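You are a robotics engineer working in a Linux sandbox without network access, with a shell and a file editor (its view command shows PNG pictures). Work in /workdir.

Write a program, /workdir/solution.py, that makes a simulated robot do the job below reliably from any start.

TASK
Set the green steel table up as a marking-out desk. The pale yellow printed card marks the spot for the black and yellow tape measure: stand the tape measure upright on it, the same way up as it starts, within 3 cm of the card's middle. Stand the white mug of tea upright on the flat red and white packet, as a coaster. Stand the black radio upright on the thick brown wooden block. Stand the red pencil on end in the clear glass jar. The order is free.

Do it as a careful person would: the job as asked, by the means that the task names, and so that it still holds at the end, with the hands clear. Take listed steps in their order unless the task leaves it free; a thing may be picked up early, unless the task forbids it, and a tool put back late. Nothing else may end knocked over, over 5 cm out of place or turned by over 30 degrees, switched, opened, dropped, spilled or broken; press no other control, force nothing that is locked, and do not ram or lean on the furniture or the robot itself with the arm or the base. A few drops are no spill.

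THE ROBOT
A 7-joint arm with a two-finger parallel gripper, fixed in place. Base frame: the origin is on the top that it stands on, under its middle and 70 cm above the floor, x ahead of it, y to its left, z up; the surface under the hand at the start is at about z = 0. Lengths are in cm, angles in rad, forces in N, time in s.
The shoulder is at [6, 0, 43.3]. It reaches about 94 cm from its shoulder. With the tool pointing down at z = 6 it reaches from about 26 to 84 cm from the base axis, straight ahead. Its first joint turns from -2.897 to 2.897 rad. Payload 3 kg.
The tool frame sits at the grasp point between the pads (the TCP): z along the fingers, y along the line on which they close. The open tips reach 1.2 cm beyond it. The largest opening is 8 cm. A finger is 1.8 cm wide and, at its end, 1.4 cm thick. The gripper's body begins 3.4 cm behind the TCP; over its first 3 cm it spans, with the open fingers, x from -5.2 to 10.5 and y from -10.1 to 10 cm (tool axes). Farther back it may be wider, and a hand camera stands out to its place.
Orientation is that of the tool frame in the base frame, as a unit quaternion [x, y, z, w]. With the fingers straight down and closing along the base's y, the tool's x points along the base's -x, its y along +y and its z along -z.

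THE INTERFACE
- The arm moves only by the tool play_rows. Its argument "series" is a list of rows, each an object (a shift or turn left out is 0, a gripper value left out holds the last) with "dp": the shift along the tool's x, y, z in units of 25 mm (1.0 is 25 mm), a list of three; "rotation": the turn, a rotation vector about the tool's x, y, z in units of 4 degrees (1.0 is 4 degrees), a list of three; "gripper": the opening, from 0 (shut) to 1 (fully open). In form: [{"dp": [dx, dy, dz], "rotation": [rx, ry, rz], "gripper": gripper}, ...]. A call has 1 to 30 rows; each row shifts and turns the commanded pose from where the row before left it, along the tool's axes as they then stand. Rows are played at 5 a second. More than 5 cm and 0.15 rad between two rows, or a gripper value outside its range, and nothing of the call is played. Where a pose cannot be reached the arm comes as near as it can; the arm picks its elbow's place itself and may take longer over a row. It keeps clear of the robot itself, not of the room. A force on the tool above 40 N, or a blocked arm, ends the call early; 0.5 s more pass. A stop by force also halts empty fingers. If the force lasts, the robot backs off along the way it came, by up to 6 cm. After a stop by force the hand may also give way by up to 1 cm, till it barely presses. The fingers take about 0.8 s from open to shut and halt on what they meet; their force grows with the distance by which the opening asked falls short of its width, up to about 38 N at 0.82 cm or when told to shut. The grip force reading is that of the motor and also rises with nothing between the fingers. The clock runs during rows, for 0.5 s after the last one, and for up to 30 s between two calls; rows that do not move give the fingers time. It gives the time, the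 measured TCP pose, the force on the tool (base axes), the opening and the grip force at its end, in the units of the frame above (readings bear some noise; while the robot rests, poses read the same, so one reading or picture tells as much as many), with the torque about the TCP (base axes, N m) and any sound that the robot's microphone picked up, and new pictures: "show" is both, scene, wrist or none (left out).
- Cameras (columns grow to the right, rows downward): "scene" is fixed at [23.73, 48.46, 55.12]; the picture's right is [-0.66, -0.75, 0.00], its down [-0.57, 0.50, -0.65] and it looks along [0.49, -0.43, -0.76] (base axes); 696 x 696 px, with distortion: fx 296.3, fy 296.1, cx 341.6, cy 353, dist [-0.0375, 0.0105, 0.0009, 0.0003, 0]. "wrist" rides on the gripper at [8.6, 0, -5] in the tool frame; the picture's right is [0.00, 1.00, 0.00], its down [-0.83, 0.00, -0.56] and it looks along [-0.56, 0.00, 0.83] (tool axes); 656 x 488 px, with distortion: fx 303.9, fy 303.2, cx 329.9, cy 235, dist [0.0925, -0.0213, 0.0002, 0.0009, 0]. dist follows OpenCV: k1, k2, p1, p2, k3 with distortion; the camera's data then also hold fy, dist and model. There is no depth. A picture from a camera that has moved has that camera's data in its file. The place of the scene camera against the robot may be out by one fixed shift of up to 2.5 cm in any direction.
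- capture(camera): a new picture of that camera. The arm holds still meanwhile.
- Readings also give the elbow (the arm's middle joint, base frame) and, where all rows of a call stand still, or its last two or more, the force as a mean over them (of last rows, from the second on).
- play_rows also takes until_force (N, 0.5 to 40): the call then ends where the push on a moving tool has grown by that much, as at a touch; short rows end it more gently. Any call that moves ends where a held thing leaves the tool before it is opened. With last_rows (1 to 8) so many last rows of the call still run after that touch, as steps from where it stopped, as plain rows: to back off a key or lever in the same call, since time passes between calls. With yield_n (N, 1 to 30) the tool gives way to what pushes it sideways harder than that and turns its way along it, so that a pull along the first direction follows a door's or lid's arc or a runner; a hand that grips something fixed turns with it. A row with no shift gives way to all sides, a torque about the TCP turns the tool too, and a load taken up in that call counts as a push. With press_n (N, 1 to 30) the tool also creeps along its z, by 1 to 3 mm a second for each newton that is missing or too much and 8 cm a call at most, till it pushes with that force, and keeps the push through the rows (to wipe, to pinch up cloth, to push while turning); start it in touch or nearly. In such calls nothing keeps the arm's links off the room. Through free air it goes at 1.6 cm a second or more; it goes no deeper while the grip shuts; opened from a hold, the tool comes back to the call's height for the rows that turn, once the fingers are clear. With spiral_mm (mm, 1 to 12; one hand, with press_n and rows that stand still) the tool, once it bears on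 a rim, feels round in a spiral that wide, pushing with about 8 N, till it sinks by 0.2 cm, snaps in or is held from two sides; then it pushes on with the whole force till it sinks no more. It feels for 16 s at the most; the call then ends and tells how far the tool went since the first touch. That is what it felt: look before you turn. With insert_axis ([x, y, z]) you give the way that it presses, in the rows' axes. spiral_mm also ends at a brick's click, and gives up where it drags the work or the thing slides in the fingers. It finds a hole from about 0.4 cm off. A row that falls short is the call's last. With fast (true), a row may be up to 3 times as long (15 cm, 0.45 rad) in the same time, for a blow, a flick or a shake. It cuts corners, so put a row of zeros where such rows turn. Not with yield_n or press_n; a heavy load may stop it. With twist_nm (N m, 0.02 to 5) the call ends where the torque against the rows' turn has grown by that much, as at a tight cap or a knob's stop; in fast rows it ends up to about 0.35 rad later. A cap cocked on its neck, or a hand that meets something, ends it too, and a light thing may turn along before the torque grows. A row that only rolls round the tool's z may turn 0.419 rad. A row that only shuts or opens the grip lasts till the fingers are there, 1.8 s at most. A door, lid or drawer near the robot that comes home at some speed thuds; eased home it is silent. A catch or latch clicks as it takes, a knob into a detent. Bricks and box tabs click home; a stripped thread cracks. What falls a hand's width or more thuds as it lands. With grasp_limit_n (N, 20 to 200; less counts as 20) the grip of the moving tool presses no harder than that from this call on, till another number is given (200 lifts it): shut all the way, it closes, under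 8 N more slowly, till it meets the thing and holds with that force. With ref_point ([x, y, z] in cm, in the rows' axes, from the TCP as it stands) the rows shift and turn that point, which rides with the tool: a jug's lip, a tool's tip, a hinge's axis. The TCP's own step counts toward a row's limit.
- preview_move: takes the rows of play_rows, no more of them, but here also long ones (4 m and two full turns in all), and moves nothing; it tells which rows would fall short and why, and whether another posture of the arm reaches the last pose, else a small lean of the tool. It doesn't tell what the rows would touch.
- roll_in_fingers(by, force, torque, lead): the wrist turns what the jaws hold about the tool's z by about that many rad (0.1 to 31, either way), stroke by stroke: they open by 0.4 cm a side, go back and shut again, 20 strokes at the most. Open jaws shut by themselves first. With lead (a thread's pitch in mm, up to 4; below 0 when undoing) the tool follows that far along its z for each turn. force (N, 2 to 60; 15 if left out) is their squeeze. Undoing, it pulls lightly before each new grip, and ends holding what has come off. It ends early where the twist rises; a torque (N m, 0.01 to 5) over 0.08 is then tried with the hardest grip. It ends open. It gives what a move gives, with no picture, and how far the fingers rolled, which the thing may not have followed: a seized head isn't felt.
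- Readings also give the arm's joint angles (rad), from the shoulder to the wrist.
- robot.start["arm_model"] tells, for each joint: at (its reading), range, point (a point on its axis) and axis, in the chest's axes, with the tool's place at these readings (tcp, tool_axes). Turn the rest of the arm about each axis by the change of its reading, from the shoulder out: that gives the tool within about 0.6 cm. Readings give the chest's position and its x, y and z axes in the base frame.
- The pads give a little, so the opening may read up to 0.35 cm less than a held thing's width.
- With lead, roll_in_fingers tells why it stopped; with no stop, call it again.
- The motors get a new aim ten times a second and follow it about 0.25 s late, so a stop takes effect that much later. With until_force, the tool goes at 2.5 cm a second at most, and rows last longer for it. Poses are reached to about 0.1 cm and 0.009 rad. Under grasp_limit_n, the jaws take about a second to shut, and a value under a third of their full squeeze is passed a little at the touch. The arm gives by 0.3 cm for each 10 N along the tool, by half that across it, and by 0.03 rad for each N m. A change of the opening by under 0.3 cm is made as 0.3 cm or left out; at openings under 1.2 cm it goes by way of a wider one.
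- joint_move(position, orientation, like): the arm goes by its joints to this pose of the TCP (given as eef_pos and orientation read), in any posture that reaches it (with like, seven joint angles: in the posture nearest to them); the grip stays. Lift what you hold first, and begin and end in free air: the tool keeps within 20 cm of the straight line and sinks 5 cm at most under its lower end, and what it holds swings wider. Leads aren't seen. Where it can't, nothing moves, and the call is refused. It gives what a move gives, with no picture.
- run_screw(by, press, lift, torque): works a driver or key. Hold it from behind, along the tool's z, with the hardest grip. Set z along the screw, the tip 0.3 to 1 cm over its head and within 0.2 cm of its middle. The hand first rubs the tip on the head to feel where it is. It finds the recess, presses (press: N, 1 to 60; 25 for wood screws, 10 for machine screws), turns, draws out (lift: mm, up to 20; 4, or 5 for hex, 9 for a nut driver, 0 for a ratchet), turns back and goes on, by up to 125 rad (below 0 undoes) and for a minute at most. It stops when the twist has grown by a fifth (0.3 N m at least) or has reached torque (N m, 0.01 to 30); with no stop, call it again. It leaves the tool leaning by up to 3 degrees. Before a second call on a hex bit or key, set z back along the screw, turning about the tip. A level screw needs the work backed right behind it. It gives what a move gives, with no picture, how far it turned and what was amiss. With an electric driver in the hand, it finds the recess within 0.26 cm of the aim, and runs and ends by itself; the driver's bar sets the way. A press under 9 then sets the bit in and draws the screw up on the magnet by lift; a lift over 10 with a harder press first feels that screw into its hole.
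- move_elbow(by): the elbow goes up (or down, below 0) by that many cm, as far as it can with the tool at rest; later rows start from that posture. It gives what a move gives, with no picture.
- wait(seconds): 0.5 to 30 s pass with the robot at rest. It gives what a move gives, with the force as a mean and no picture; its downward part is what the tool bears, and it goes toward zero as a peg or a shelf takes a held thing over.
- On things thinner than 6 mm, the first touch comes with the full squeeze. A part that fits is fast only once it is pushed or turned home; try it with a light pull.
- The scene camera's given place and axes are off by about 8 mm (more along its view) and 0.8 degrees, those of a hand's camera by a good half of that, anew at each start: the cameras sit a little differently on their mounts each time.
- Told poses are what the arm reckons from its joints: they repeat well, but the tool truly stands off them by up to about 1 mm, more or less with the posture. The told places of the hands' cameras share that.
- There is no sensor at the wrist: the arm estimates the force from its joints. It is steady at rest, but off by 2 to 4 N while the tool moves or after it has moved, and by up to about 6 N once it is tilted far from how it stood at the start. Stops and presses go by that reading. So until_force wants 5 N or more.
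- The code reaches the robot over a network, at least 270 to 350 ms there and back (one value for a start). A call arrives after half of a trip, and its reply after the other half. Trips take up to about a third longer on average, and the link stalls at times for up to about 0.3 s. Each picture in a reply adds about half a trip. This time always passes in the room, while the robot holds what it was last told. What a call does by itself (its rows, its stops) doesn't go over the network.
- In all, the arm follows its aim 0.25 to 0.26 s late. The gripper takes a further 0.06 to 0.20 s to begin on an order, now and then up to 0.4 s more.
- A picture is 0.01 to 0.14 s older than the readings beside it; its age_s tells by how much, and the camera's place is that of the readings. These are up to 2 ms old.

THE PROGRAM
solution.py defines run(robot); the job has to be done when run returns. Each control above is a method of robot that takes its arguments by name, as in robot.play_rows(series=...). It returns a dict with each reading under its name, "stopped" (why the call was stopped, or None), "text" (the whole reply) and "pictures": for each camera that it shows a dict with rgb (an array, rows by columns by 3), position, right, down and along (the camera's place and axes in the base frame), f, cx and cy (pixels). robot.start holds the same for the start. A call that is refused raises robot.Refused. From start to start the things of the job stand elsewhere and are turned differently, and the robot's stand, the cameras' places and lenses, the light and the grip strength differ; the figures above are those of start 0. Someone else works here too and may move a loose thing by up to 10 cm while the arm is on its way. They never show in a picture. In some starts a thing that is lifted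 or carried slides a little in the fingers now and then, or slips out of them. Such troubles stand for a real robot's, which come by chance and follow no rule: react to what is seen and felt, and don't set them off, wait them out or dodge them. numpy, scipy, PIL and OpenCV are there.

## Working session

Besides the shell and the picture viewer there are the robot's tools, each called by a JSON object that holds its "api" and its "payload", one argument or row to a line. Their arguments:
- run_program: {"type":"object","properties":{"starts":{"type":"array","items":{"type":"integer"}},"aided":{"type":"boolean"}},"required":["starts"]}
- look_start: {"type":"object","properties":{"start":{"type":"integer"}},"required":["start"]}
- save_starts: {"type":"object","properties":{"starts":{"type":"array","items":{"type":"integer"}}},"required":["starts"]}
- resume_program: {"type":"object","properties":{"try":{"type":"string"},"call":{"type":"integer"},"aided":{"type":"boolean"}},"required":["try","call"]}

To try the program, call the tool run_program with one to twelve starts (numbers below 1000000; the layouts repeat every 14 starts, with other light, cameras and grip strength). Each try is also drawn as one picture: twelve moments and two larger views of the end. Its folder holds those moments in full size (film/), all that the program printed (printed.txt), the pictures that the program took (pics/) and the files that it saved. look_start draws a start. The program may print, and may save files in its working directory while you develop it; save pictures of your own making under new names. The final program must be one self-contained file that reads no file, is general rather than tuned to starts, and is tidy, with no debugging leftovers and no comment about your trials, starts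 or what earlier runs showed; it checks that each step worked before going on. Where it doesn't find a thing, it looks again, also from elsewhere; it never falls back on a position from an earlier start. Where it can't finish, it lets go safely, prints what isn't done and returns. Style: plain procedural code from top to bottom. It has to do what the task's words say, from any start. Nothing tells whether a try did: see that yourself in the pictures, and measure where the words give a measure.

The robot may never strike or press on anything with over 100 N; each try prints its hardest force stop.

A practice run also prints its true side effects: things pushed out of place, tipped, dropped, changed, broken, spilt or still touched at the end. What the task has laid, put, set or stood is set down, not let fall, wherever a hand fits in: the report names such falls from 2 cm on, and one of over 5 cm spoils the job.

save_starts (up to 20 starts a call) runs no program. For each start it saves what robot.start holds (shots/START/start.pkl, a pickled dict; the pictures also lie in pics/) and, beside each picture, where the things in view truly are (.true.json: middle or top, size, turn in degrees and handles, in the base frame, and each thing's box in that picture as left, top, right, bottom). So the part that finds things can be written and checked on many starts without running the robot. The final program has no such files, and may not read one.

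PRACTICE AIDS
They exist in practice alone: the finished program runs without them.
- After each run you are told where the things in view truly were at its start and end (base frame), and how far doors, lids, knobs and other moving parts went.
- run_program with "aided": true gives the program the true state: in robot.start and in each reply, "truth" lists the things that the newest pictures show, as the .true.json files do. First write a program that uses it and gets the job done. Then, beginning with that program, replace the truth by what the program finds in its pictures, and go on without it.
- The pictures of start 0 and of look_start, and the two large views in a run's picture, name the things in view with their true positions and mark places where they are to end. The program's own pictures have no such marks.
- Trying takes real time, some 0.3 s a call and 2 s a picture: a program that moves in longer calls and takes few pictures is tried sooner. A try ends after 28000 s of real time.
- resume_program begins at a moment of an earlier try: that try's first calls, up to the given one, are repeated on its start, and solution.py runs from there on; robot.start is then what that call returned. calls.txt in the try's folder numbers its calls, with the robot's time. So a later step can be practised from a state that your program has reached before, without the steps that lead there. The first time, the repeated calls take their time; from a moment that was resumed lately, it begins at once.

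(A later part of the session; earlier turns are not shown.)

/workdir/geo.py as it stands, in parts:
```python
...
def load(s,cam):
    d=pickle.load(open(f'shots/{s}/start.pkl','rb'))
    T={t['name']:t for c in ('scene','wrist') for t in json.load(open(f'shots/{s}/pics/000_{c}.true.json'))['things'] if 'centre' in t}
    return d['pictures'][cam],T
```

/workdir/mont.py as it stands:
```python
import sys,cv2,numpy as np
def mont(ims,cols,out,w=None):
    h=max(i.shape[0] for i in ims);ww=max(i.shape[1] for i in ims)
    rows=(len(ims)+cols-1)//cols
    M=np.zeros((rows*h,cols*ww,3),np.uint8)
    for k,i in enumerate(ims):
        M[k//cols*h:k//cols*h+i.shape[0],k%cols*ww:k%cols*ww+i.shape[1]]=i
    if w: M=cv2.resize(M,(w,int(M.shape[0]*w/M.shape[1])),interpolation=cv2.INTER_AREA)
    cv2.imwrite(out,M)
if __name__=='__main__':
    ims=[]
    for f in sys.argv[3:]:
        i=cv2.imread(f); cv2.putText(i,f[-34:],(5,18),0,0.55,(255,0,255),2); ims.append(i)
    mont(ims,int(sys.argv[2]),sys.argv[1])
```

```bash
cd /workdir; ls runs/002_start0 runs/002_start0/film; head -c 7500 runs/002_start0/printed.txt; head -5 runs/002_start0/calls.txt | cut -c1-200
```

```text
runs/002_start0:
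calls.txt
film
film.png
log.pkl
pics
printed.txt
solution.py

runs/002_start0/film:
00_0s.png
01_9s.png
02_15s.png
03_29s.png
04_41s.png
05_47s.png
06_61s.png
07_66s.png
08_78s.png
09_82s.png
10_84s.png
11_86s.png
/workdir/runs/002_start0 3.13.15 (main, Aug  5 2026, 12:25:43) [GCC 15.3.0] ['Refused', 'start']
[60, 0, 10] {'stopped': None, 'text': 'every row is in reach', 'every row is in reach': '', 'truth': [{'name': 'tape measure', 'centre': [36.1, -13.2, 3.3], 'size': [7.2, 3.2, 6.7], 'yaw': -45.0, 'tilt': 1, 'foot_top_z': [0.0, 6.7]}, {'name': 'job card', 'centre': [38.6, 11.3, 0.0], 'size': [12.7, 7.6, 0.1], 'yaw': -102.0, 'tilt': 0, 'foot_top_z': [0.0, 0.1]}, {'name': 'mug', 'centre': [46.8, -5.3, 4.8], 'size': [11.6, 7.8, 9.5], 'yaw': 98.0, 'tilt': 0, 'foot_top_z': [0.0, 9.5], 'handles': [[46.1, 0.0, 5.6]]}, {'name': 'disc packet', 'centre': [57.6, 7.4, 1.3], 'size': [11.0, 11.0, 2.5], 'yaw': 50.0, 'tilt': 0, 'foot_top_z': [0.0, 2.5]}, {'name': 'radio', 'centre': [64.3, 43.1, 9.6], 'size': [26.0, 8.6, 19.2], 'yaw': -45.0, 'tilt': 0, 'foot_top_z': [0.0, 19.2], 'handles': [[64.3, 43.1, 18.4]]}, {'name': 'timber offcut', 'centre': [86.1, 19.7, 3.0], 'size': [28.0, 14.0, 6.0], 'yaw': -45.0, 'tilt': 0, 'foot_top_z': [0.0, 6.0]}, {'name': 'carpenter pencil', 'centre': [49.1, 18.6, 0.4], 'size': [11.0, 1.3, 0.8], 'yaw': 153.0, 'tilt': 0, 'foot_top_z': [0.0, 0.8]}, {'name': 'brush jar', 'top': [66.4, 16.5, 0.4], 'size': [4.8, 4.8], 'yaw': 6.0}, {'name': 'brush jar', 'centre': [66.4, 16.5, 4.5], 'size': [7.0, 7.0, 9.0], 'yaw': 6.0, 'tilt': 0, 'foot_top_z': [0.0, 9.0]}, {'name': 'radio tuning knob', 'centre': [67.7, 32.5, 5.6], 'handles': [[67.6, 32.4, 5.6]], 'moves': 'turns', 'axis': [0.71, 0.71, 0.0], 'pivot': [68.3, 33.1, 5.6], 'now': 0.0, 'shut_open': [0.0, 270.0]}, {'name':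 'radio volume knob', 'centre': [64.4, 35.8, 5.6], 'handles': [[64.3, 35.7, 5.6]], 'moves': 'turns', 'axis': [0.71, 0.71, 0.0], 'pivot': [65.0, 36.4, 5.6], 'now': 0.0, 'shut_open': [0.0, 270.0]}], 'pictures': {}} 0.24745750427246094
[86, 0, 6] {'stopped': None, 'text': 'would fall short: row 1 (row 1: the arm is stretched; short by 1.3 cm and 0.0 rad; no clear posture reaches the last pose from here; it does with the tool turned by [0.0, -0.524, 0.0] rad about the base axes)', 'would fall short': 'row 1 (row 1: the arm is stretched; short by 1.3 cm and 0.0 rad; no clear posture reaches the last pose from here; it does with the tool turned by [0.0, -0.524, 0.0] rad about the base axes)', 'truth': [{'name': 'tape measure', 'centre': [36.1, -13.2, 3.3], 'size': [7.2, 3.2, 6.7], 'yaw': -45.0, 'tilt': 1, 'foot_top_z': [0.0, 6.7]}, {'name': 'job card', 'centre': [38.6, 11.3, 0.0], 'size': [12.7, 7.6, 0.1], 'yaw': -102.0, 'tilt': 0, 'foot_top_z': [0.0, 0.1]}, {'name': 'mug', 'centre': [46.8, -5.3, 4.8], 'size': [11.6, 7.8, 9.5], 'yaw': 98.0, 'tilt': 0, 'foot_top_z': [0.0, 9.5], 'handles': [[46.1, 0.0, 5.6]]}, {'name': 'disc packet', 'centre': [57.6, 7.4, 1.3], 'size': [11.0, 11.0, 2.5], 'yaw': 50.0, 'tilt': 0, 'foot_top_z': [0.0, 2.5]}, {'name': 'radio', 'centre': [64.3, 43.1, 9.6], 'size': [26.0, 8.6, 19.2], 'yaw': -45.0, 'tilt': 0, 'foot_top_z': [0.0, 19.2], 'handles': [[64.3, 43.1, 18.4]]}, {'name': 'timber offcut', 'centre': [86.1, 19.7, 3.0], 'size': [28.0, 14.0, 6.0], 'yaw': -45.0, 'tilt': 0, 'foot_top_z': [0.0, 6.0]}, {'name': 'carpenter pencil', 'centre': [49.1, 18.6, 0.4], 'size': [11.0, 1.3, 0.8], 'yaw': 153.0, 'tilt': 0, 'foot_top_z': [0.0, 0.8]}, {'name': 'brush jar', 'top': [66.4, 16.5, 0.4], 'size': [4.8, 4.8], 'yaw': 6.0}, {'name': 'brush jar', 'centre': [66.4, 16.5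, 4.5], 'size': [7.0, 7.0, 9.0], 'yaw': 6.0, 'tilt': 0, 'foot_top_z': [0.0, 9.0]}, {'name': 'radio tuning knob', 'centre': [67.7, 32.5, 5.6], 'handles': [[67.6, 32.4, 5.6]], 'moves': 'turns', 'axis': [0.71, 0.71, 0.0], 'pivot': [68.3, 33.1, 5.6], 'now': 0.0, 'shut_open': [0.0, 270.0]}, {'name': 'radio volume knob', 'centre': [64.4, 35.8, 5.6], 'handles': [[64.3, 35.7, 5.6]], 'moves': 'turns', 'axis': [0.71, 0.71, 0.0], 'pivot': [65.0, 36.4, 5.6], 'now': 0.0, 'shut_open': [0.0, 270.0]}], 'pictures': {}} 0.4330451488494873
[92, 0, 6] {'stopped': None, 'text': 'every row is in reach', 'every row is in reach': '', 'truth': [{'name': 'tape measure', 'centre': [36.1, -13.2, 3.3], 'size': [7.2, 3.2, 6.7], 'yaw': -45.0, 'tilt': 1, 'foot_top_z': [0.0, 6.7]}, {'name': 'job card', 'centre': [38.6, 11.3, 0.0], 'size': [12.7, 7.6, 0.1], 'yaw': -102.0, 'tilt': 0, 'foot_top_z': [0.0, 0.1]}, {'name': 'mug', 'centre': [46.8, -5.3, 4.8], 'size': [11.6, 7.8, 9.5], 'yaw': 98.0, 'tilt': 0, 'foot_top_z': [0.0, 9.5], 'handles': [[46.1, 0.0, 5.6]]}, {'name': 'disc packet', 'centre': [57.6, 7.4, 1.3], 'size': [11.0, 11.0, 2.5], 'yaw': 50.0, 'tilt': 0, 'foot_top_z': [0.0, 2.5]}, {'name': 'radio', 'centre': [64.3, 43.1, 9.6], 'size': [26.0, 8.6, 19.2], 'yaw': -45.0, 'tilt': 0, 'foot_top_z': [0.0, 19.2], 'handles': [[64.3, 43.1, 18.4]]}, {'name': 'timber offcut', 'centre': [86.1, 19.7, 3.0], 'size': [28.0, 14.0, 6.0], 'yaw': -45.0, 'tilt': 0, 'foot_top_z': [0.0, 6.0]}, {'name': 'carpenter pencil', 'centre': [49.1, 18.6, 0.4], 'size': [11.0, 1.3, 0.8], 'yaw': 153.0, 'tilt': 0, 'foot_top_z': [0.0, 0.8]}, {'name': 'brush jar', 'top': [66.4, 16.5, 0.4], 'size': [4.8, 4.8], 'yaw': 6.0}, {'name': 'brush jar', 'centre': [66.4, 16.5, 4.5], 'size': [7.0, 7.0, 9.0], 'yaw': 6.0, 'tilt': 0, 'foot_top_z': [0.0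, 9.0]}, {'name': 'radio tuning knob', 'centre': [67.7, 32.5, 5.6], 'handles': [[67.6, 32.4, 5.6]], 'moves': 'turns', 'axis': [0.71, 0.71, 0.0], 'pivot': [68.3, 33.1, 5.6], 'now': 0.0, 'shut_open': [0.0, 270.0]}, {'name': 'radio volume knob', 'centre': [64.4, 35.8, 5.6], 'handles': [[64.3, 35.7, 5.6]], 'moves': 'turns', 'axis': [0.71, 0.71, 0.0], 'pivot': [65.0, 36.4, 5.6], 'now': 0.0, 'shut_open': [0.0, 270.0]}], 'pictures': {}} 0.2648355960845947
[99, 0, 6] {'stopped': None, 'text': 'would fall short: row 1 (row 1: the arm is stretched; short by 6.3 cm and 0.07 rad; no clear posture reaches the last pose from here)', 'would fall short': 'row 1 (row 1: the arm is stretched; short by 6.3 cm and 0.07 rad; no clear posture reaches the last pose from here)', 'truth': [{'name': 'tape measure', 'centre': [36.1, -13.2, 3.3], 'size': [7.2, 3.2, 6.7], 'yaw': -45.0, 'tilt': 1, 'foot_top_z': [0.0, 6.7]}, {'name': 'job card', 'centre': [38.6, 11.3, 0.0], 'size': [12.7, 7.6, 0.1], 'yaw': -102.0, 'tilt': 0, 'foot_top_z': [0.0, 0.1]}, {'name': 'mug', 'centre': [46.8, -5.3, 4.8], 'size': [11.6, 7.8, 9.5], 'yaw': 98.0, 'tilt': 0, 'foot_top_z': [0.0, 9.5], 'handles': [[46.1, 0.0, 5.6]]}, {'name': 'disc packet', 'centre': [57.6, 7.4, 1.3], 'size': [11.0, 11.0, 2.5], 'yaw': 50.0, 'tilt': 0, 'foot_top_z': [0.0, 2.5]}, {'name': 'radio', 'centre': [64.3, 43.1, 9.6], 'size': [26.0, 8.6, 19.2], 'yaw': -45.0, 'tilt': 0, 'foot_top_z': [0.0, 19.2], 'handles': [[64.3, 43.1, 18.4]]}, {'name': 'timber offcut', 'centre': [86.1, 19.7, 3.0], 'size': [28.0, 14.0, 6.0], 'yaw': -45.0, 'tilt': 0, 'foot_top_z': [0.0, 6.0]}, {'name': 'carpenter pencil', 'centre': [49.1, 18.6, 0.4], 'size': [11.0, 1.3, 0.8], 'yaw': 153.0, 'tilt': 0, 'foot_top_z': [0.0, 0.8]}, {'name': 'brush jar', 'top': [66.4, 16.5, 0.4], 'size':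 [4.8, 4.8], 'yaw': 6.0}, {'name': 'brush jar', 'centre': [66.4, 16.5, 4.5], 'size': [7.0, 7.0, 9.0], 'yaw': 6.0, 'tilt': 0, 'foot_top_z': [0.0, 9.0]}, {'name': 'radio tuning knob', 'centre': [67.7, 32.5, 5.6], 'handles': [[67.6, 32.4, 5.6]], 'moves': 'turns', 'axis': [0.71, 0.71, 0.0], 'pivot': [68.3, 33.1, 5.6], 'now': 0.0, 'shut_open': [0.0, 270.0]}, {'name': 'radio volume knob', 'centre': [64.4, 35.8, 5.6], 'handles': [[64.3, 35.7, 5.6]], 'moves': 'turns', 'axis': [0.71, 0.71, 0.0], 'pivot'1 0.2 s preview_move
2 0.5 s preview_move
3 0.8 s preview_move
4 1.1 s preview_move
5 2.9 s play_rows
```

```bash
cd /workdir; grep '^go' runs/002_start0/printed.txt | cut -c1-170 | head -32; python3 - <<'E'
import pickle,cv2
from mont import mont
L=pickle.load(open('runs/002_start0/log.pkl','rb'))
print(len(L))
ims=[L[i]['pictures']['wrist']['rgb'][...,::-1] for i in (2,3,5,6,9,12,15,18,23)]
mont(ims,3,'v/a.png')
E
```

```text
go [45  0 45] err [-0.08  0.03 -0.06] [-0.002 -0.002  0.   ] None [0.079, -0.508, -0.072, 2.527, -0.037, 1.117, 0.031] [1.7, -0.2, -3.2] 2.9
go [44.9  0.  30. ] err [ 0.   -0.1   0.06] [0.002 0.004 0.   ] None [0.077, -0.255, -0.084, 2.733, -0.035, 0.667, 0.023] [1.6, -0.4, -1.3] 4.9
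go [ 36.1 -13.2  30. ] err [0.   0.07 0.04] [-0.009 -0.004 -0.   ] None [-0.216, -0.469, -0.232, 2.916, -0.152, 0.686, 0.106] [1.0, 0.1, -1.3] 6.5
go [ 36.9 -16.1  13. ] err [-0.07 -0.2   0.05] [ 0.009 -0.002  0.001] None [-0.34, 0.262, -0.079, 2.829, 0.246, 0.058, 0.653] [2.0, 1.8, -2.5] 8.7
go [ 38.8 -14.4  13. ] err [-0.01  0.03 -0.02] [ 0.  0. -0.] None [-0.454, 0.274, 0.019, 2.806, -0.091, 0.061, 0.068] [0.9, -1.7, -0.5] 11.1
go [ 38.8 -11.8  13. ] err [-0.    0.03 -0.02] [ 0.004 -0.001 -0.   ] None [-0.538, 0.269, 0.08, 2.822, -0.445, 0.052, -0.503] [0.9, -1.7, -1.2] 13.4
go [ 38.8 -11.8  30. ] err [-0.05  0.   -0.02] [-0.001 -0.002  0.004] None [-0.705, -0.419, 0.408, 2.859, 0.257, 0.682, -1.012] [1.5, -0.3, -0.6] 15.4
go [46.8 -5.3 30. ] err [ 0.02  0.09 -0.08] [ 0.004  0.002 -0.001] None [-0.778, -0.234, 0.679, 2.66, 0.229, 0.679, -0.166] [1.2, -1.6, -0.3] 17.2
go [48.3 -7.9 16. ] err [ 0.05 -0.01  0.02] [-0.002  0.005  0.   ] None [-0.757, 0.314, 0.48, 2.587, -0.473, 0.309, 1.185] [0.7, 0.6, -0.8] 19.4
go [49.8 -5.7 16. ] err [-0.06  0.05  0.02] [ 0.004 -0.002 -0.007] None [-0.88, 0.375, 0.635, 2.539, -0.667, 0.365, 0.478] [1.4, -1.2, 0.1] 21.8
go [49.  -3.2 16. ] err [ 0.03 -0.07  0.01] [0.002 0.001 0.005] None [-1.018, 0.424, 0.796, 2.55, -0.834, 0.41, -0.244] [1.5, -0.8, -1.0] 24.2
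go [49.  -3.3 30. ] err [-0.05 -0.02  0.06] [ 0.003 -0.001  0.004] None [-2.07, 0.328, 1.957, 2.587, -0.464, 0.735, -0.501] [2.2, 0.2, -0.5] 26.1
go [49.1 18.6 30. ] err [-0.01 -0.1   0.04] [-0.004 -0.001 -0.005] None [-1.73, 0.054, 2.129, 2.482, -0.068, 0.691, 0.04] [1.9, -0.8, -1.3] 28.9
go [51.7 17.2  8. ] err [-0.06  0.14  0.07] [-0.005  0.003  0.   ] None [-2.049, -0.749, 2.553, 2.258, 1.082, 0.447, 0.094] [1.8, -1.8, 0.0] 31.9
go [51.9 19.8  8. ] err [ 0.01  0.   -0.03] [0.005 0.003 0.003] None [-2.005, -0.771, 2.548, 2.224, 1.044, 0.463, -0.717] [2.9, -1.3, 1.1] 34.3
go [49.9 21.5  8. ] err [ 0.01  0.03 -0.01] [-0.003  0.    -0.002] None [-1.939, -0.759, 2.541, 2.255, 1.091, 0.457, -1.613] [1.3, -1.6, -1.7] 36.7
go [49.9 21.5 30. ] err [-0.09 -0.07  0.05] [ 0.001 -0.002  0.004] None [-1.203, -0.25, 1.665, 2.407, 0.374, 0.747, -1.121] [3.0, -1.0, -2.4] 38.9
go [66.4 16.5 30. ] err [ 0.03  0.11 -0.09] [ 0.002 -0.002 -0.   ] None [-1.908, -0.745, 2.016, 1.855, 0.773, 1.059, -0.471] [0.5, -0.3, -1.3] 41.3
go [68.8 14.7 16. ] err [0.02 0.03 0.07] [-0.003 -0.001 -0.001] None [-2.053, -1.07, 2.136, 1.749, 1.091, 0.988, 0.267] [0.1, -0.9, 1.4] 43.5
go [69.3 17.3 16. ] err [ 0.03 -0.11 -0.12] [-0.001  0.006  0.002] None [-2.108, -1.014, 2.241, 1.707, 0.97, 0.939, -0.536] [0.4, -1.0, -1.4] 46.7
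go [67.6 19.3 16. ] err [-0.07 -0.01  0.08] [-0.001 -0.003 -0.005] None [-2.128, -0.902, 2.351, 1.777, 0.852, 0.841, -1.367] [1.8, -1.6, -2.1] 49.1
go [67.5 19.2 30. ] err [-0.09  0.08  0.02] [ 0.    -0.     0.003] None [-1.998, -0.684, 2.161, 1.794, 0.663, 1.028, -1.267] [1.5, -1.3, -2.5] 50.9
go [57.6  7.4 30. ] err [ 0.05 -0.05  0.01] [-0.002  0.002 -0.002] None [-1.646, -0.578, 1.744, 2.255, 0.74, 0.927, -0.515] [1.4, 1.2, -0.3] 53.6
go [59.8  5.3 12. ] err [ 0.08 -0.08  0.  ] [ 0.004 -0.001  0.005] None [-2.021, -0.979, 2.169, 2.108, 1.227, 0.812, 0.101] [1.9, -0.5, 0.2] 56.0
go [60.6  7.8 12. ] err [0.05 0.09 0.01] [ 0.    -0.004 -0.006] None [-2.066, -0.911, 2.255, 2.082, 1.133, 0.742, -0.719] [-0.5, -0.9, -0.4] 58.4
go [59.1 10.  12. ] err [-0.09 -0.07  0.04] [ 0.002 -0.003 -0.002] None [-2.098, -0.808, 2.353, 2.138, 1.035, 0.639, -1.541] [1.6, -1.4, -2.2] 60.8
go [59.   9.9 30. ] err [ 0.03  0.03 -0.04] [ 0.001 -0.002  0.002] None [-1.73, -0.487, 1.878, 2.21, 0.625, 0.871, -1.288] [2.2, -0.6, -2.6] 62.8
go [64.3 43.1 30. ] err [ 0.21 -0.01 -0.06] [ 0.001  0.004 -0.002] None [-1.85, -0.969, 2.15, 1.353, 0.813, 1.251, -0.386] [1.5, -0.5, -1.7] 66.2
go [67.2 42.3 26. ] err [-0.12 -0.01 -0.01] [0.003 0.006 0.003] None [-1.906, -1.114, 2.105, 1.255, 0.942, 1.276, 0.475] [0.3, -2.0, 0.8] 69.2
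go [66.7 44.9 26. ] err [ 0.02  0.03 -0.04] [ 0.003 -0.001  0.   ] None [-1.946, -1.096, 2.197, 1.185, 0.857, 1.251, -0.353] [2.1, -0.9, -1.8] 71.6
go [64.4 46.1 26. ] err [0.01 0.02 0.03] [ 0.003 -0.    -0.   ] None [-1.934, -0.997, 2.311, 1.274, 0.735, 1.175, -1.199] [4.6, -0.6, -0.8] 74.0
go [64.4 46.1 30. ] err [-0.06  0.01 -0.03] [0. 0. 0.] None [-1.923, -0.953, 2.278, 1.257, 0.714, 1.237, -1.187] [1.5, 0.0, -0.6] 75.1
24
```

View /workdir/v/a.png

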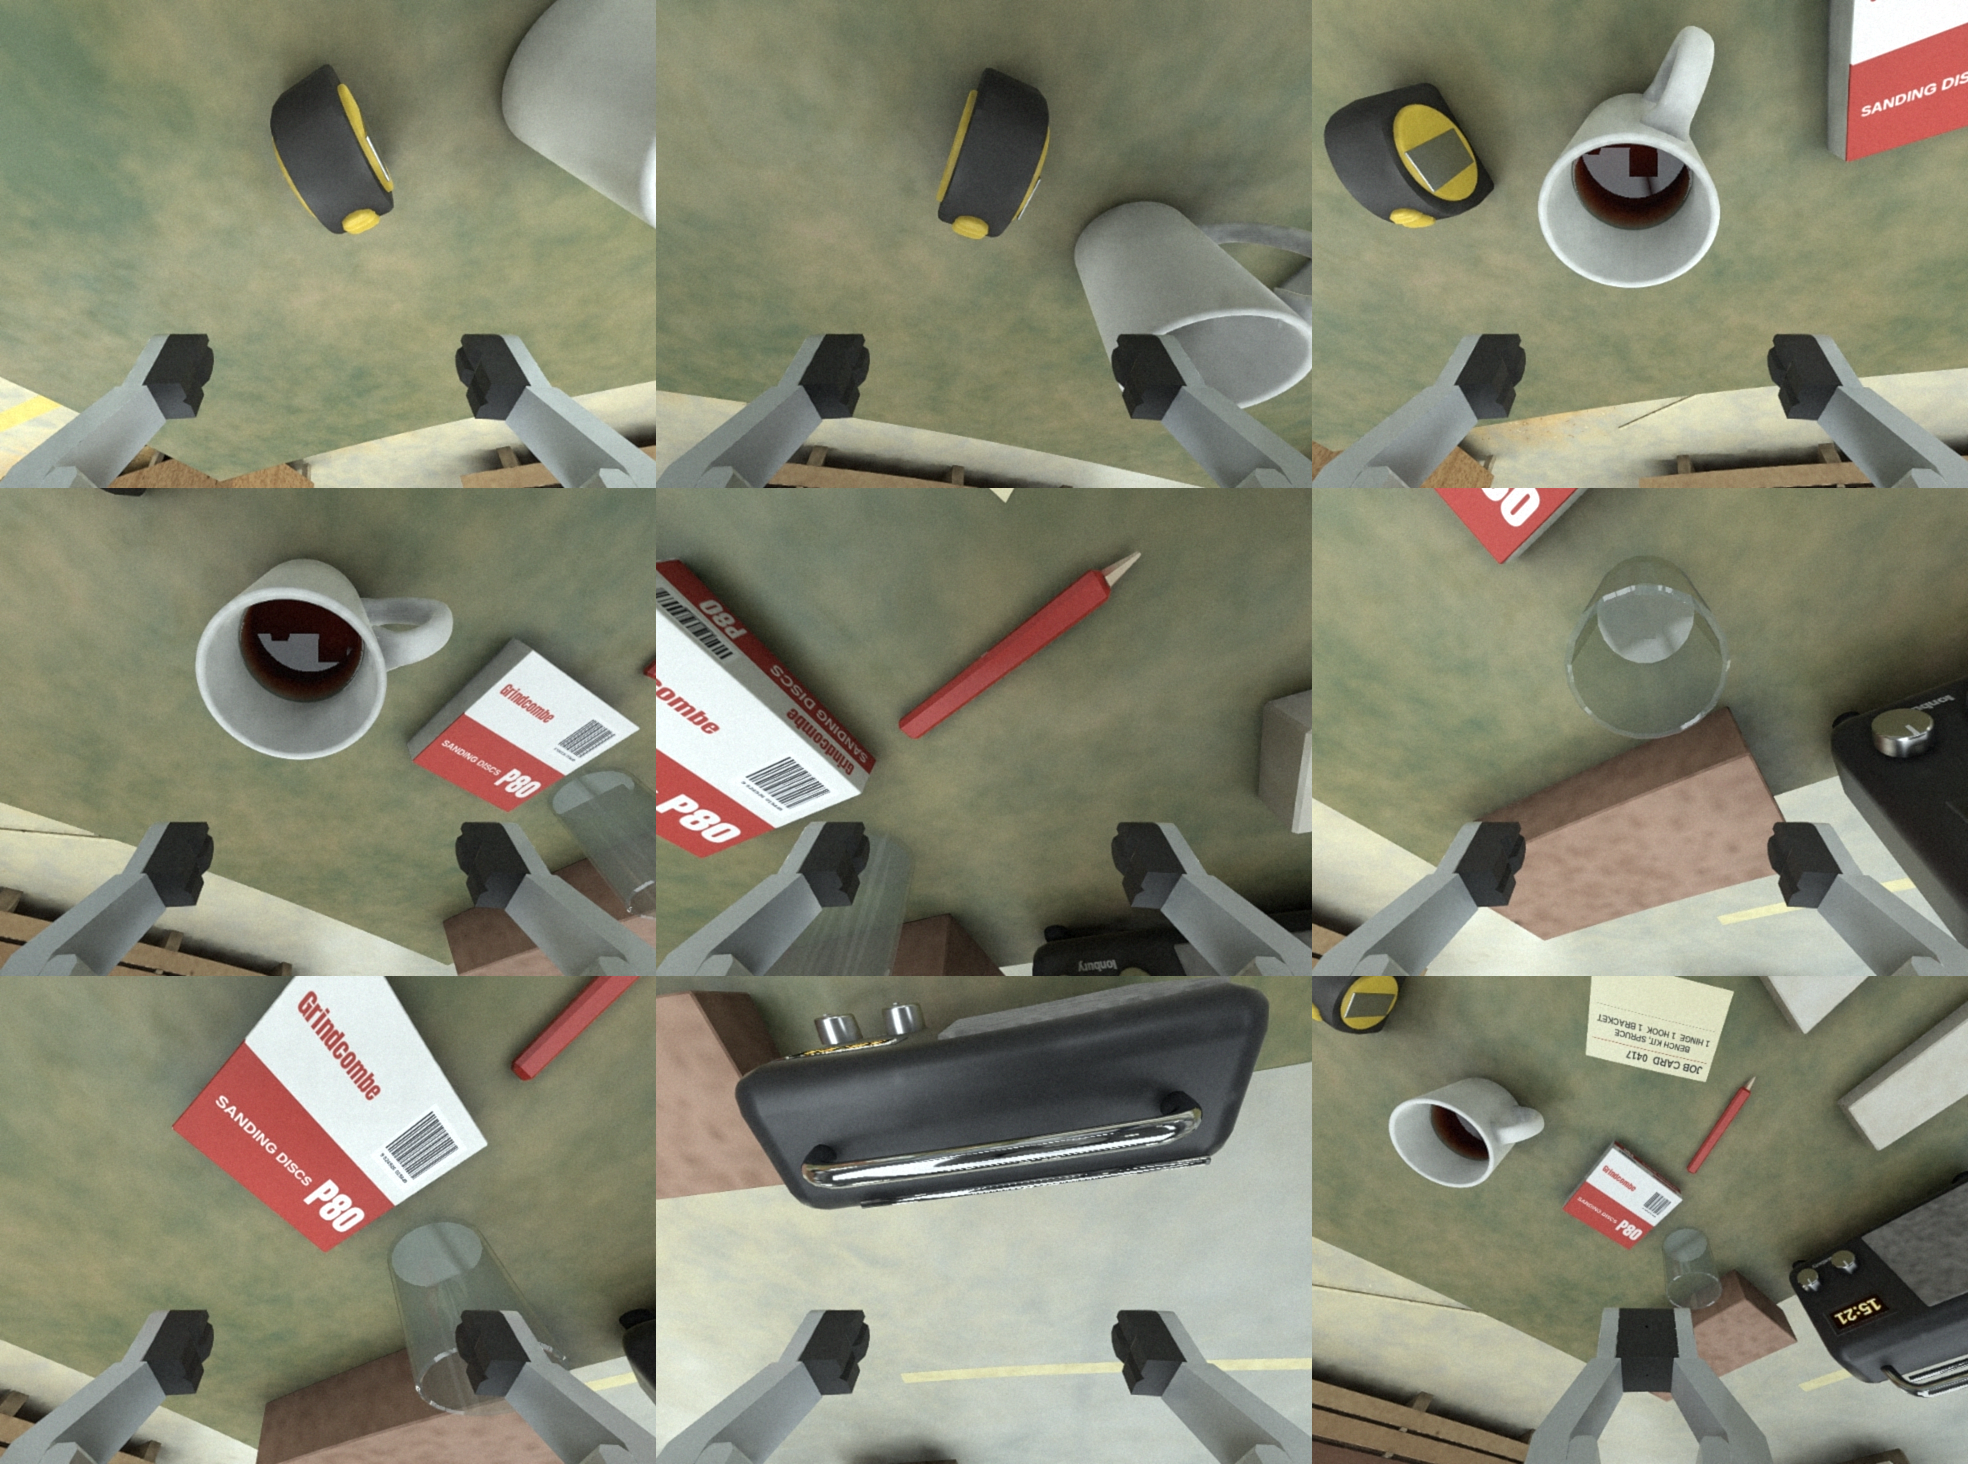

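View /workdir/runs/002_start0/film.png

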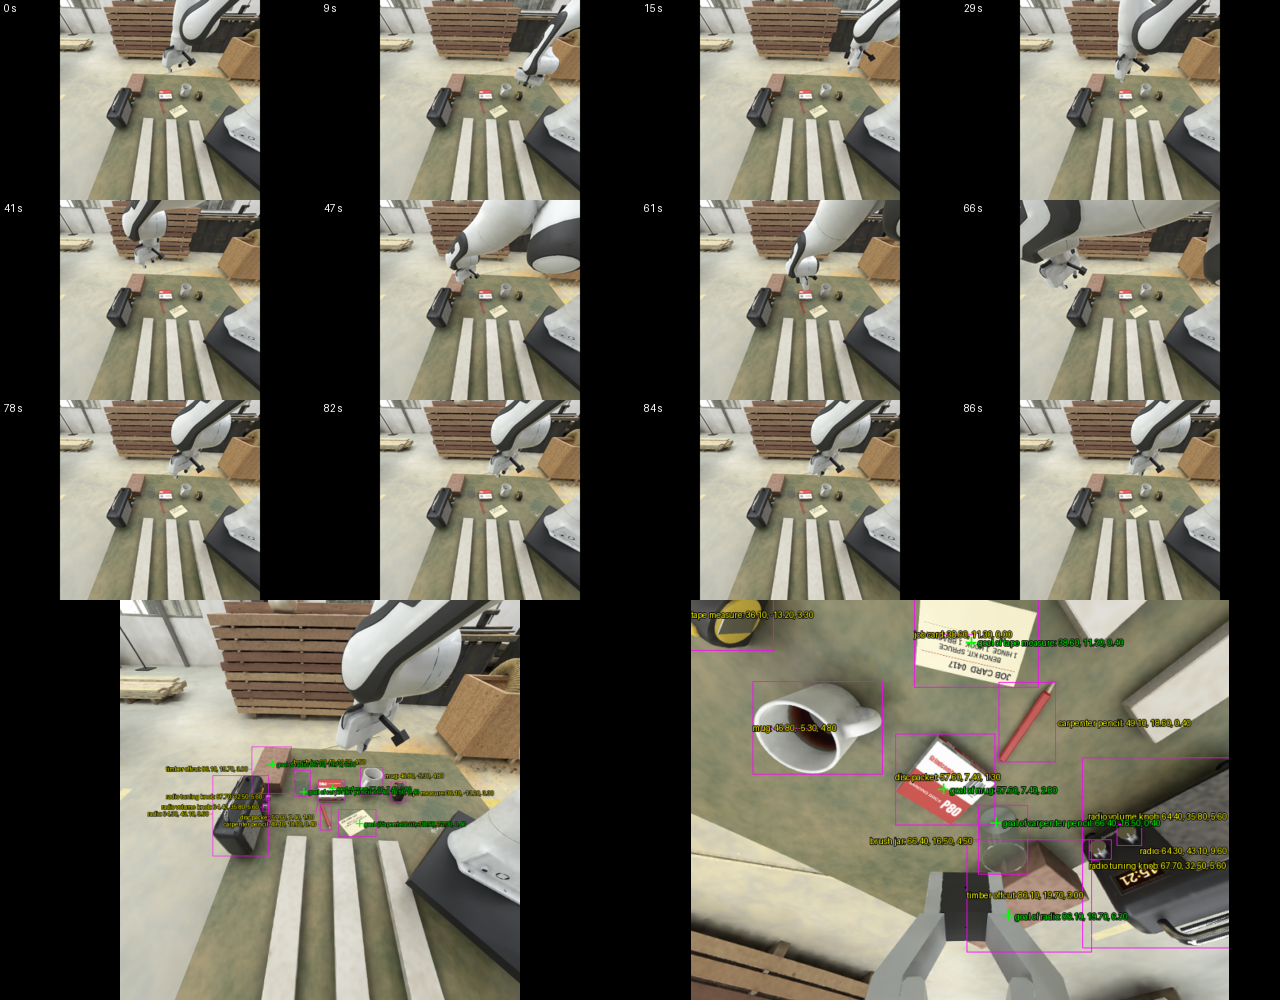

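```bash
cd /workdir; cat > cal.py <<'E'
import numpy as np, cv2, pickle, time
from scipy.spatial.transform import Rotation as Rot
from scipy.optimize import least_squares
def camera(pic,fix):
    R=np.stack([pic['right'],pic['down'],pic['along']],1).astype(float)
    R=Rot.from_matrix(R).as_matrix()
    K=np.array([[pic['f'],0,pic['cx']],[0,pic.get('fy',pic['f']),pic['cy']],[0,0,1.]])
    return dict(p=np.asarray(pic['position'],float)+R@fix[:3],R=R@Rot.from_rotvec(fix[3:]).as_matrix(),K=K,dist=np.asarray(pic['dist'],float))
def project(c,P):
    Q=(np.asarray(P,float)-c['p'])@c['R']; z=np.maximum(Q[...,2],.5)
    x=np.clip(Q[...,0]/z,-1.6,1.6);y=np.clip(Q[...,1]/z,-1.6,1.6)
    k1,k2,p1,p2,k3=c['dist']; r2=x*x+y*y; g=1+r2*(k1+r2*(k2+r2*k3)); K=c['K']
    return np.stack([K[0,0]*(x*g+2*p1*x*y+p2*(r2+2*x*x))+K[0,2],K[1,1]*(y*g+p1*(r2+2*y*y)+2*p2*x*y)+K[1,2]],-1)
def rays(c,uv):
    n=cv2.undistortPointsIter(np.asarray(uv,float).reshape(-1,1,2),c['K'],c['dist'],None,None,(3,30,1e-6))[:,0]
    return np.c_[n,np.ones(len(n))]
def ground(c,ray,z=0):
    d=ray@c['R'].T; return c['p']+d*((z-c['p'][2])/d[:,2])[:,None]
RES=.25
gx,gy=np.meshgrid(np.arange(0,110,RES),np.arange(-90,100,RES),indexing='ij'); G=np.stack([gx,gy,0*gx],-1)
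def flat(pic,c,wrist):
    L=np.log(cv2.GaussianBlur(pic['rgb'].astype(np.float32),(0,0),.8)+8)
    rg=L[...,0]-L[...,1]; yb=(L[...,0]+L[...,1])/2-L[...,2]; lum=L.mean(2)
    ok=(yb>.15)&(rg<.2)&(lum<5.05)&(lum>4)
    if wrist: ok[310:]=0
    ok=cv2.erode(ok.astype(np.uint8),np.ones((5,5)),borderValue=0)
    uv=project(c,G).astype(np.float32)
    m=cv2.remap(ok,uv,None,cv2.INTER_NEAREST).astype(np.float32)
    d=G-c['p']; dist=np.linalg.norm(d,axis=-1)
    m*=(dist**2/c['p'][2]<170)&(d@c['R'][:,2]>.55*dist)
    t=cv2.remap(rg+.5*lum,uv,None,cv2.INTER_LINEAR)
    b=lambda s: cv2.GaussianBlur(t*m,(0,0),s)/(cv2.GaussianBlur(m,(0,0),s)+1e-3)
    return (b(1)-b(6))*m,m
def matches(A,B,h=14,s=10,stride=14):
    both=cv2.blur(A[1]*B[1],(2*h+1,2*h+1)); out=[]
    for i in range(h+s,both.shape[0]-h-s,stride):
        for j in range(h+s,both.shape[1]-h-s,stride):
            if both[i,j]<.97: continue
            r=cv2.matchTemplate(B[0][i-h-s:i+h+s+1,j-h-s:j+h+s+1],A[0][i-h:i+h+1,j-h:j+h+1],cv2.TM_CCOEFF_NORMED)
            a,b=np.unravel_index(r.argmax(),r.shape)
            if r[a,b]<.75 or not(0<a<2*s and 0<b<2*s): continue
            da=(r[a-1,b]-r[a+1,b])/(2*(r[a-1,b]+r[a+1,b]-2*r[a,b])); db=(r[a,b-1]-r[a,b+1])/(2*(r[a,b-1]+r[a,b+1]-2*r[a,b]))
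            out.append((G[i,j],G[i,j]+RES*np.array([a+da-s,b+db-s,0])))
    return np.array(out).reshape(-1,2,3)
def calibrate(pics,fix=None,it=2):
    fix=np.zeros(12) if fix is None else fix
    part=lambda x,k: x[:6] if k=='wrist' else x[6:]
    for _ in range(it):
        C=[camera(p,part(fix,k)) for k,p in pics]; F=[flat(p,c,k=='wrist') for (k,p),c in zip(pics,C)]
        M=[]
        for i in range(len(pics)):
            for j in range(i):
                if pics[i][0]==pics[j][0]=='scene': continue
                m=matches(F[i],F[j],s=16 if 'scene' in (pics[i][0],pics[j][0]) and _==0 else 10)
                if len(m): M.append((i,j,(m[:,0]-C[i]['p'])@C[i]['R'],(m[:,1]-C[j]['p'])@C[j]['R']))
        def res(x):
            C=[camera(p,part(x,k)) for k,p in pics]
            return np.concatenate([(ground(C[i],a)-ground(C[j],b))[:,:2].ravel() for i,j,a,b in M]+[x*np.tile([.05,.05,.05,3,3,3],2)])
        o=least_squares(res,fix,loss='soft_l1',f_scale=.08,x_scale=np.tile([1,1,1,.02,.02,.02],2))
        print(len(o.fun)//2,'before',np.median(abs(res(fix))).round(3),'after',np.median(abs(o.fun)).round(3),o.x[:3].round(2),np.degrees(o.x[3:6]).round(2),o.x[6:9].round(2),np.degrees(o.x[9:]).round(2))
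        fix=o.x
    return fix
if __name__=='__main__':
    L=pickle.load(open('runs/002_start0/log.pkl','rb'))
    t=time.time()
    pics=[('wrist',r['pictures']['wrist']) for r in L[:21]]+[('scene',L[1]['pictures']['scene'])]
    fix=calibrate(pics);print(time.time()-t); np.save('fix2.npy',fix)
    calibrate([pics[i] for i in (0,1,2,6,-1)])
E
python3 cal.py
```

```text
394 before 0.09 after 0.031 [-0.12 -0.01  0.03] [-0.23 -0.07 -0.01] [ 1.13  0.78 -2.  ] [-0.52  0.64 -0.13]
428 before 0.029 after 0.029 [-0.13 -0.02  0.03] [-0.24 -0.08 -0.01] [ 1.14  0.86 -2.02] [-0.47  0.63 -0.12]
2.8680641651153564
95 before 0.088 after 0.033 [ 0.55 -0.19 -0.  ] [-0.24 -0.01 -0.06] [ 0.72  1.38 -2.15] [-0.41  0.64 -0.14]
108 before 0.03 after 0.026 [ 0.2  -0.34 -0.13] [-0.19 -0.02  0.06] [ 1.18  1.2  -2.34] [-0.52  0.6  -0.04]
```

```bash
cd /workdir; python3 - <<'E'
from cal import *
from mont import mont
L=pickle.load(open('runs/002_start0/log.pkl','rb'));fix=np.load('fix2.npy')
ims=[]
for r,k in[(L[0],'wrist'),(L[1],'wrist'),(L[6],'wrist'),(L[1],'scene')]:
    p=r['pictures'][k]; f,m=flat(p,camera(p,fix[:6] if k=='wrist' else fix[6:]),k=='wrist')
    ims.append(cv2.cvtColor(np.uint8(np.clip(128+f*1500,0,255)*m)[60:400,160:560],cv2.COLOR_GRAY2BGR))
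mont(ims,4,'v/a.png')
E
```

```text
(no output)
```

View /workdir/v/a.png

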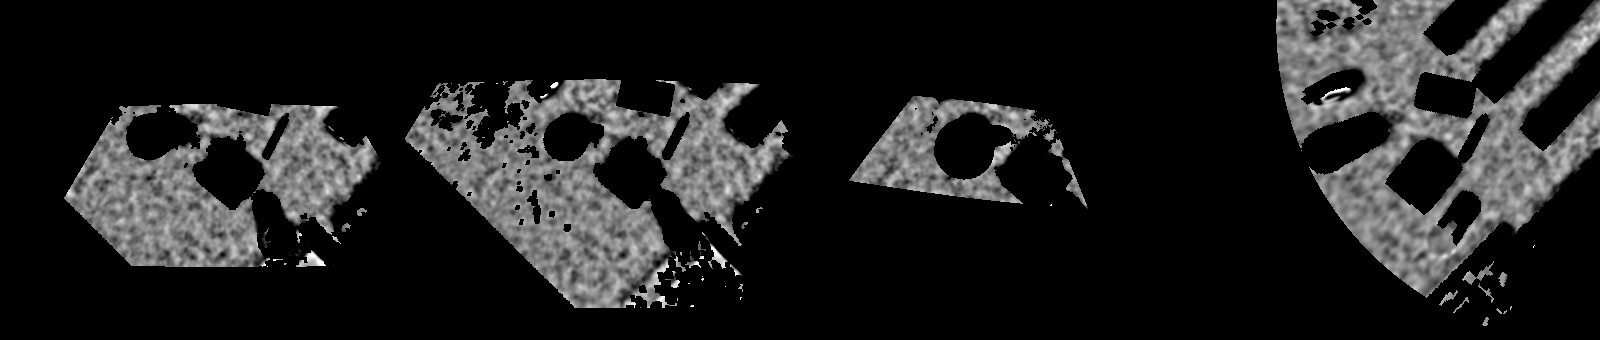

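```bash
cd /workdir; cat > meas.py <<'E'
from cal import *
from mont import mont
L=pickle.load(open('runs/002_start0/log.pkl','rb'));fix=np.load('fix2.npy')
T={t['name']:t for t in L[0]['truth'] if 'centre' in t}
def rect(i,name,plane,off,ur,vr,px=30,cam='wrist'):
    t=T[name]; R=Rot.from_euler('z',t['yaw'],degrees=True).as_matrix(); o=np.r_[t['centre'][:2],0]
    u,v=np.meshgrid(np.arange(ur[0],ur[1],1/px),np.arange(vr[1],vr[0],-1/px)); w=0*u+off
    P=np.stack({'z':(u,v,w),'y':(u,w,v),'x':(w,u,v)}[plane],-1)@R.T+o
    p=L[i]['pictures'][cam]; im=cv2.remap(np.ascontiguousarray(p['rgb'][...,::-1]),project(camera(p,fix[:6] if cam=='wrist' else fix[6:]),P).astype(np.float32),None,cv2.INTER_CUBIC)
    im=np.uint8(255*(im/255.)**.75)
    for a in range(int(np.ceil(ur[0])),int(ur[1])+1):
        for b in range(int(np.ceil(vr[0])),int(vr[1])+1):
            cv2.circle(im,(int((a-ur[0])*px),int((vr[1]-b)*px)),2 if a%5==0 or b%5==0 else 1,(0,0,255) if a==0 or b==0 else (255,0,0),-1)
    cv2.putText(im,f'{i} {plane}={off}',(3,14),0,.5,(0,255,255),1)
    return im
if __name__=='__main__':
    ims=[rect(i,'mug','z',9.5,(-7,7),(-6,6)) for i in (5,6)]+[rect(3,'mug','z',0,(-7,7),(-6,6)),rect(3,'mug','y',0,(-7,7),(-1,11))]
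    ims+=[rect(7,'mug','y',0,(-7,7),(-1,11)),rect(5,'mug','z',8,(-7,7),(-6,6)),rect(5,'tape measure','y',1.4,(-7,7),(-2,10)),rect(3,'tape measure','z',5,(-7,7),(-6,6))]
    ims+=[rect(9,'carpenter pencil','z',.4,(-7,7),(-6,6)),rect(12,'brush jar','z',9,(-7,7),(-6,6)),rect(12,'brush jar','z',.4,(-7,7),(-6,6)),rect(15,'disc packet','z',2.5,(-7,7),(-6,6))]
    mont(ims,4,'v/a.png')
E
python3 meas.py
```

```text
(no output)
```

View /workdir/v/a.png

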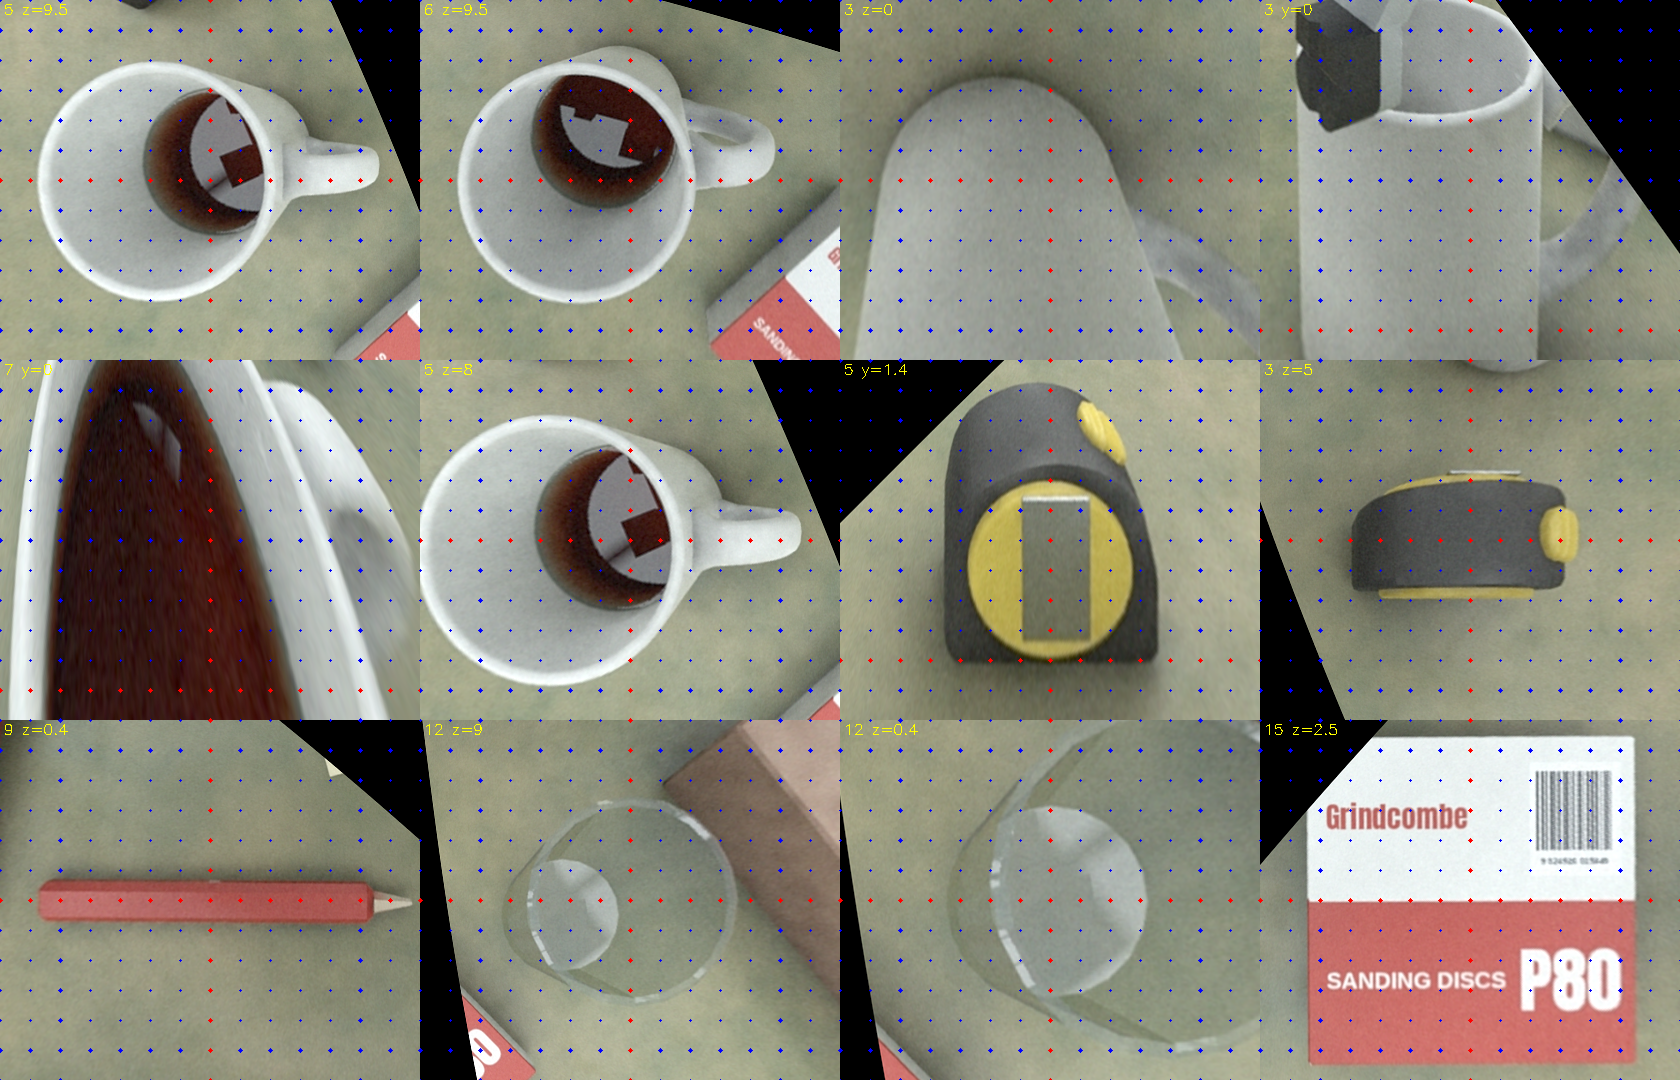

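```bash
cd /workdir; python3 - <<'E'
from meas import *
ims=[rect(18,'radio','z',18.4,(-14,14),(-6,6),26),rect(17,'radio','z',18.4,(-14,14),(-6,6),26),rect(18,'radio','z',15,(-14,14),(-6,6),26),rect(19,'radio','z',15,(-14,14),(-6,6),26)]
mont(ims,2,'v/a.png')
a=cv2.imread('v/a.png')
ims=[rect(1,'radio','y',-3.0,(-14,14),(-1,21),26),rect(20,'radio','y',0.7,(-14,14),(-1,21),26)]
mont(ims,2,'v/b.png'); b=cv2.imread('v/b.png')
cv2.imwrite('v/a.png',np.vstack([a,b]))
# fingers: rectify on the plane x=+0.9 in the tool frame
ims=[]
for i in(20,21,23):
    r=L[i]; p=r['pictures']['wrist']; c=camera(p,fix[:6]); R=Rot.from_quat(r['orientation']).as_matrix()
    px=40;u,v=np.meshgrid(np.arange(-7,7,1/px),np.arange(2.5,-4.5,-1/px))
    P=np.stack([0*u+.9,u,v],-1)@R.T+r['eef_pos']
    im=cv2.remap(np.ascontiguousarray(p['rgb'][...,::-1]),project(c,P).astype(np.float32),None,cv2.INTER_CUBIC); im=np.uint8(255*(im/255.)**.6)
    for a in range(-7,8):
        for b in range(-4,3): cv2.circle(im,(int((a+7)*px),int((2.5-b)*px)),2,(0,0,255) if a==0 or b==0 else (255,0,0),-1)
    ims.append(im)
mont(ims,3,'v/b.png')
E
```

```text
(no output)
```

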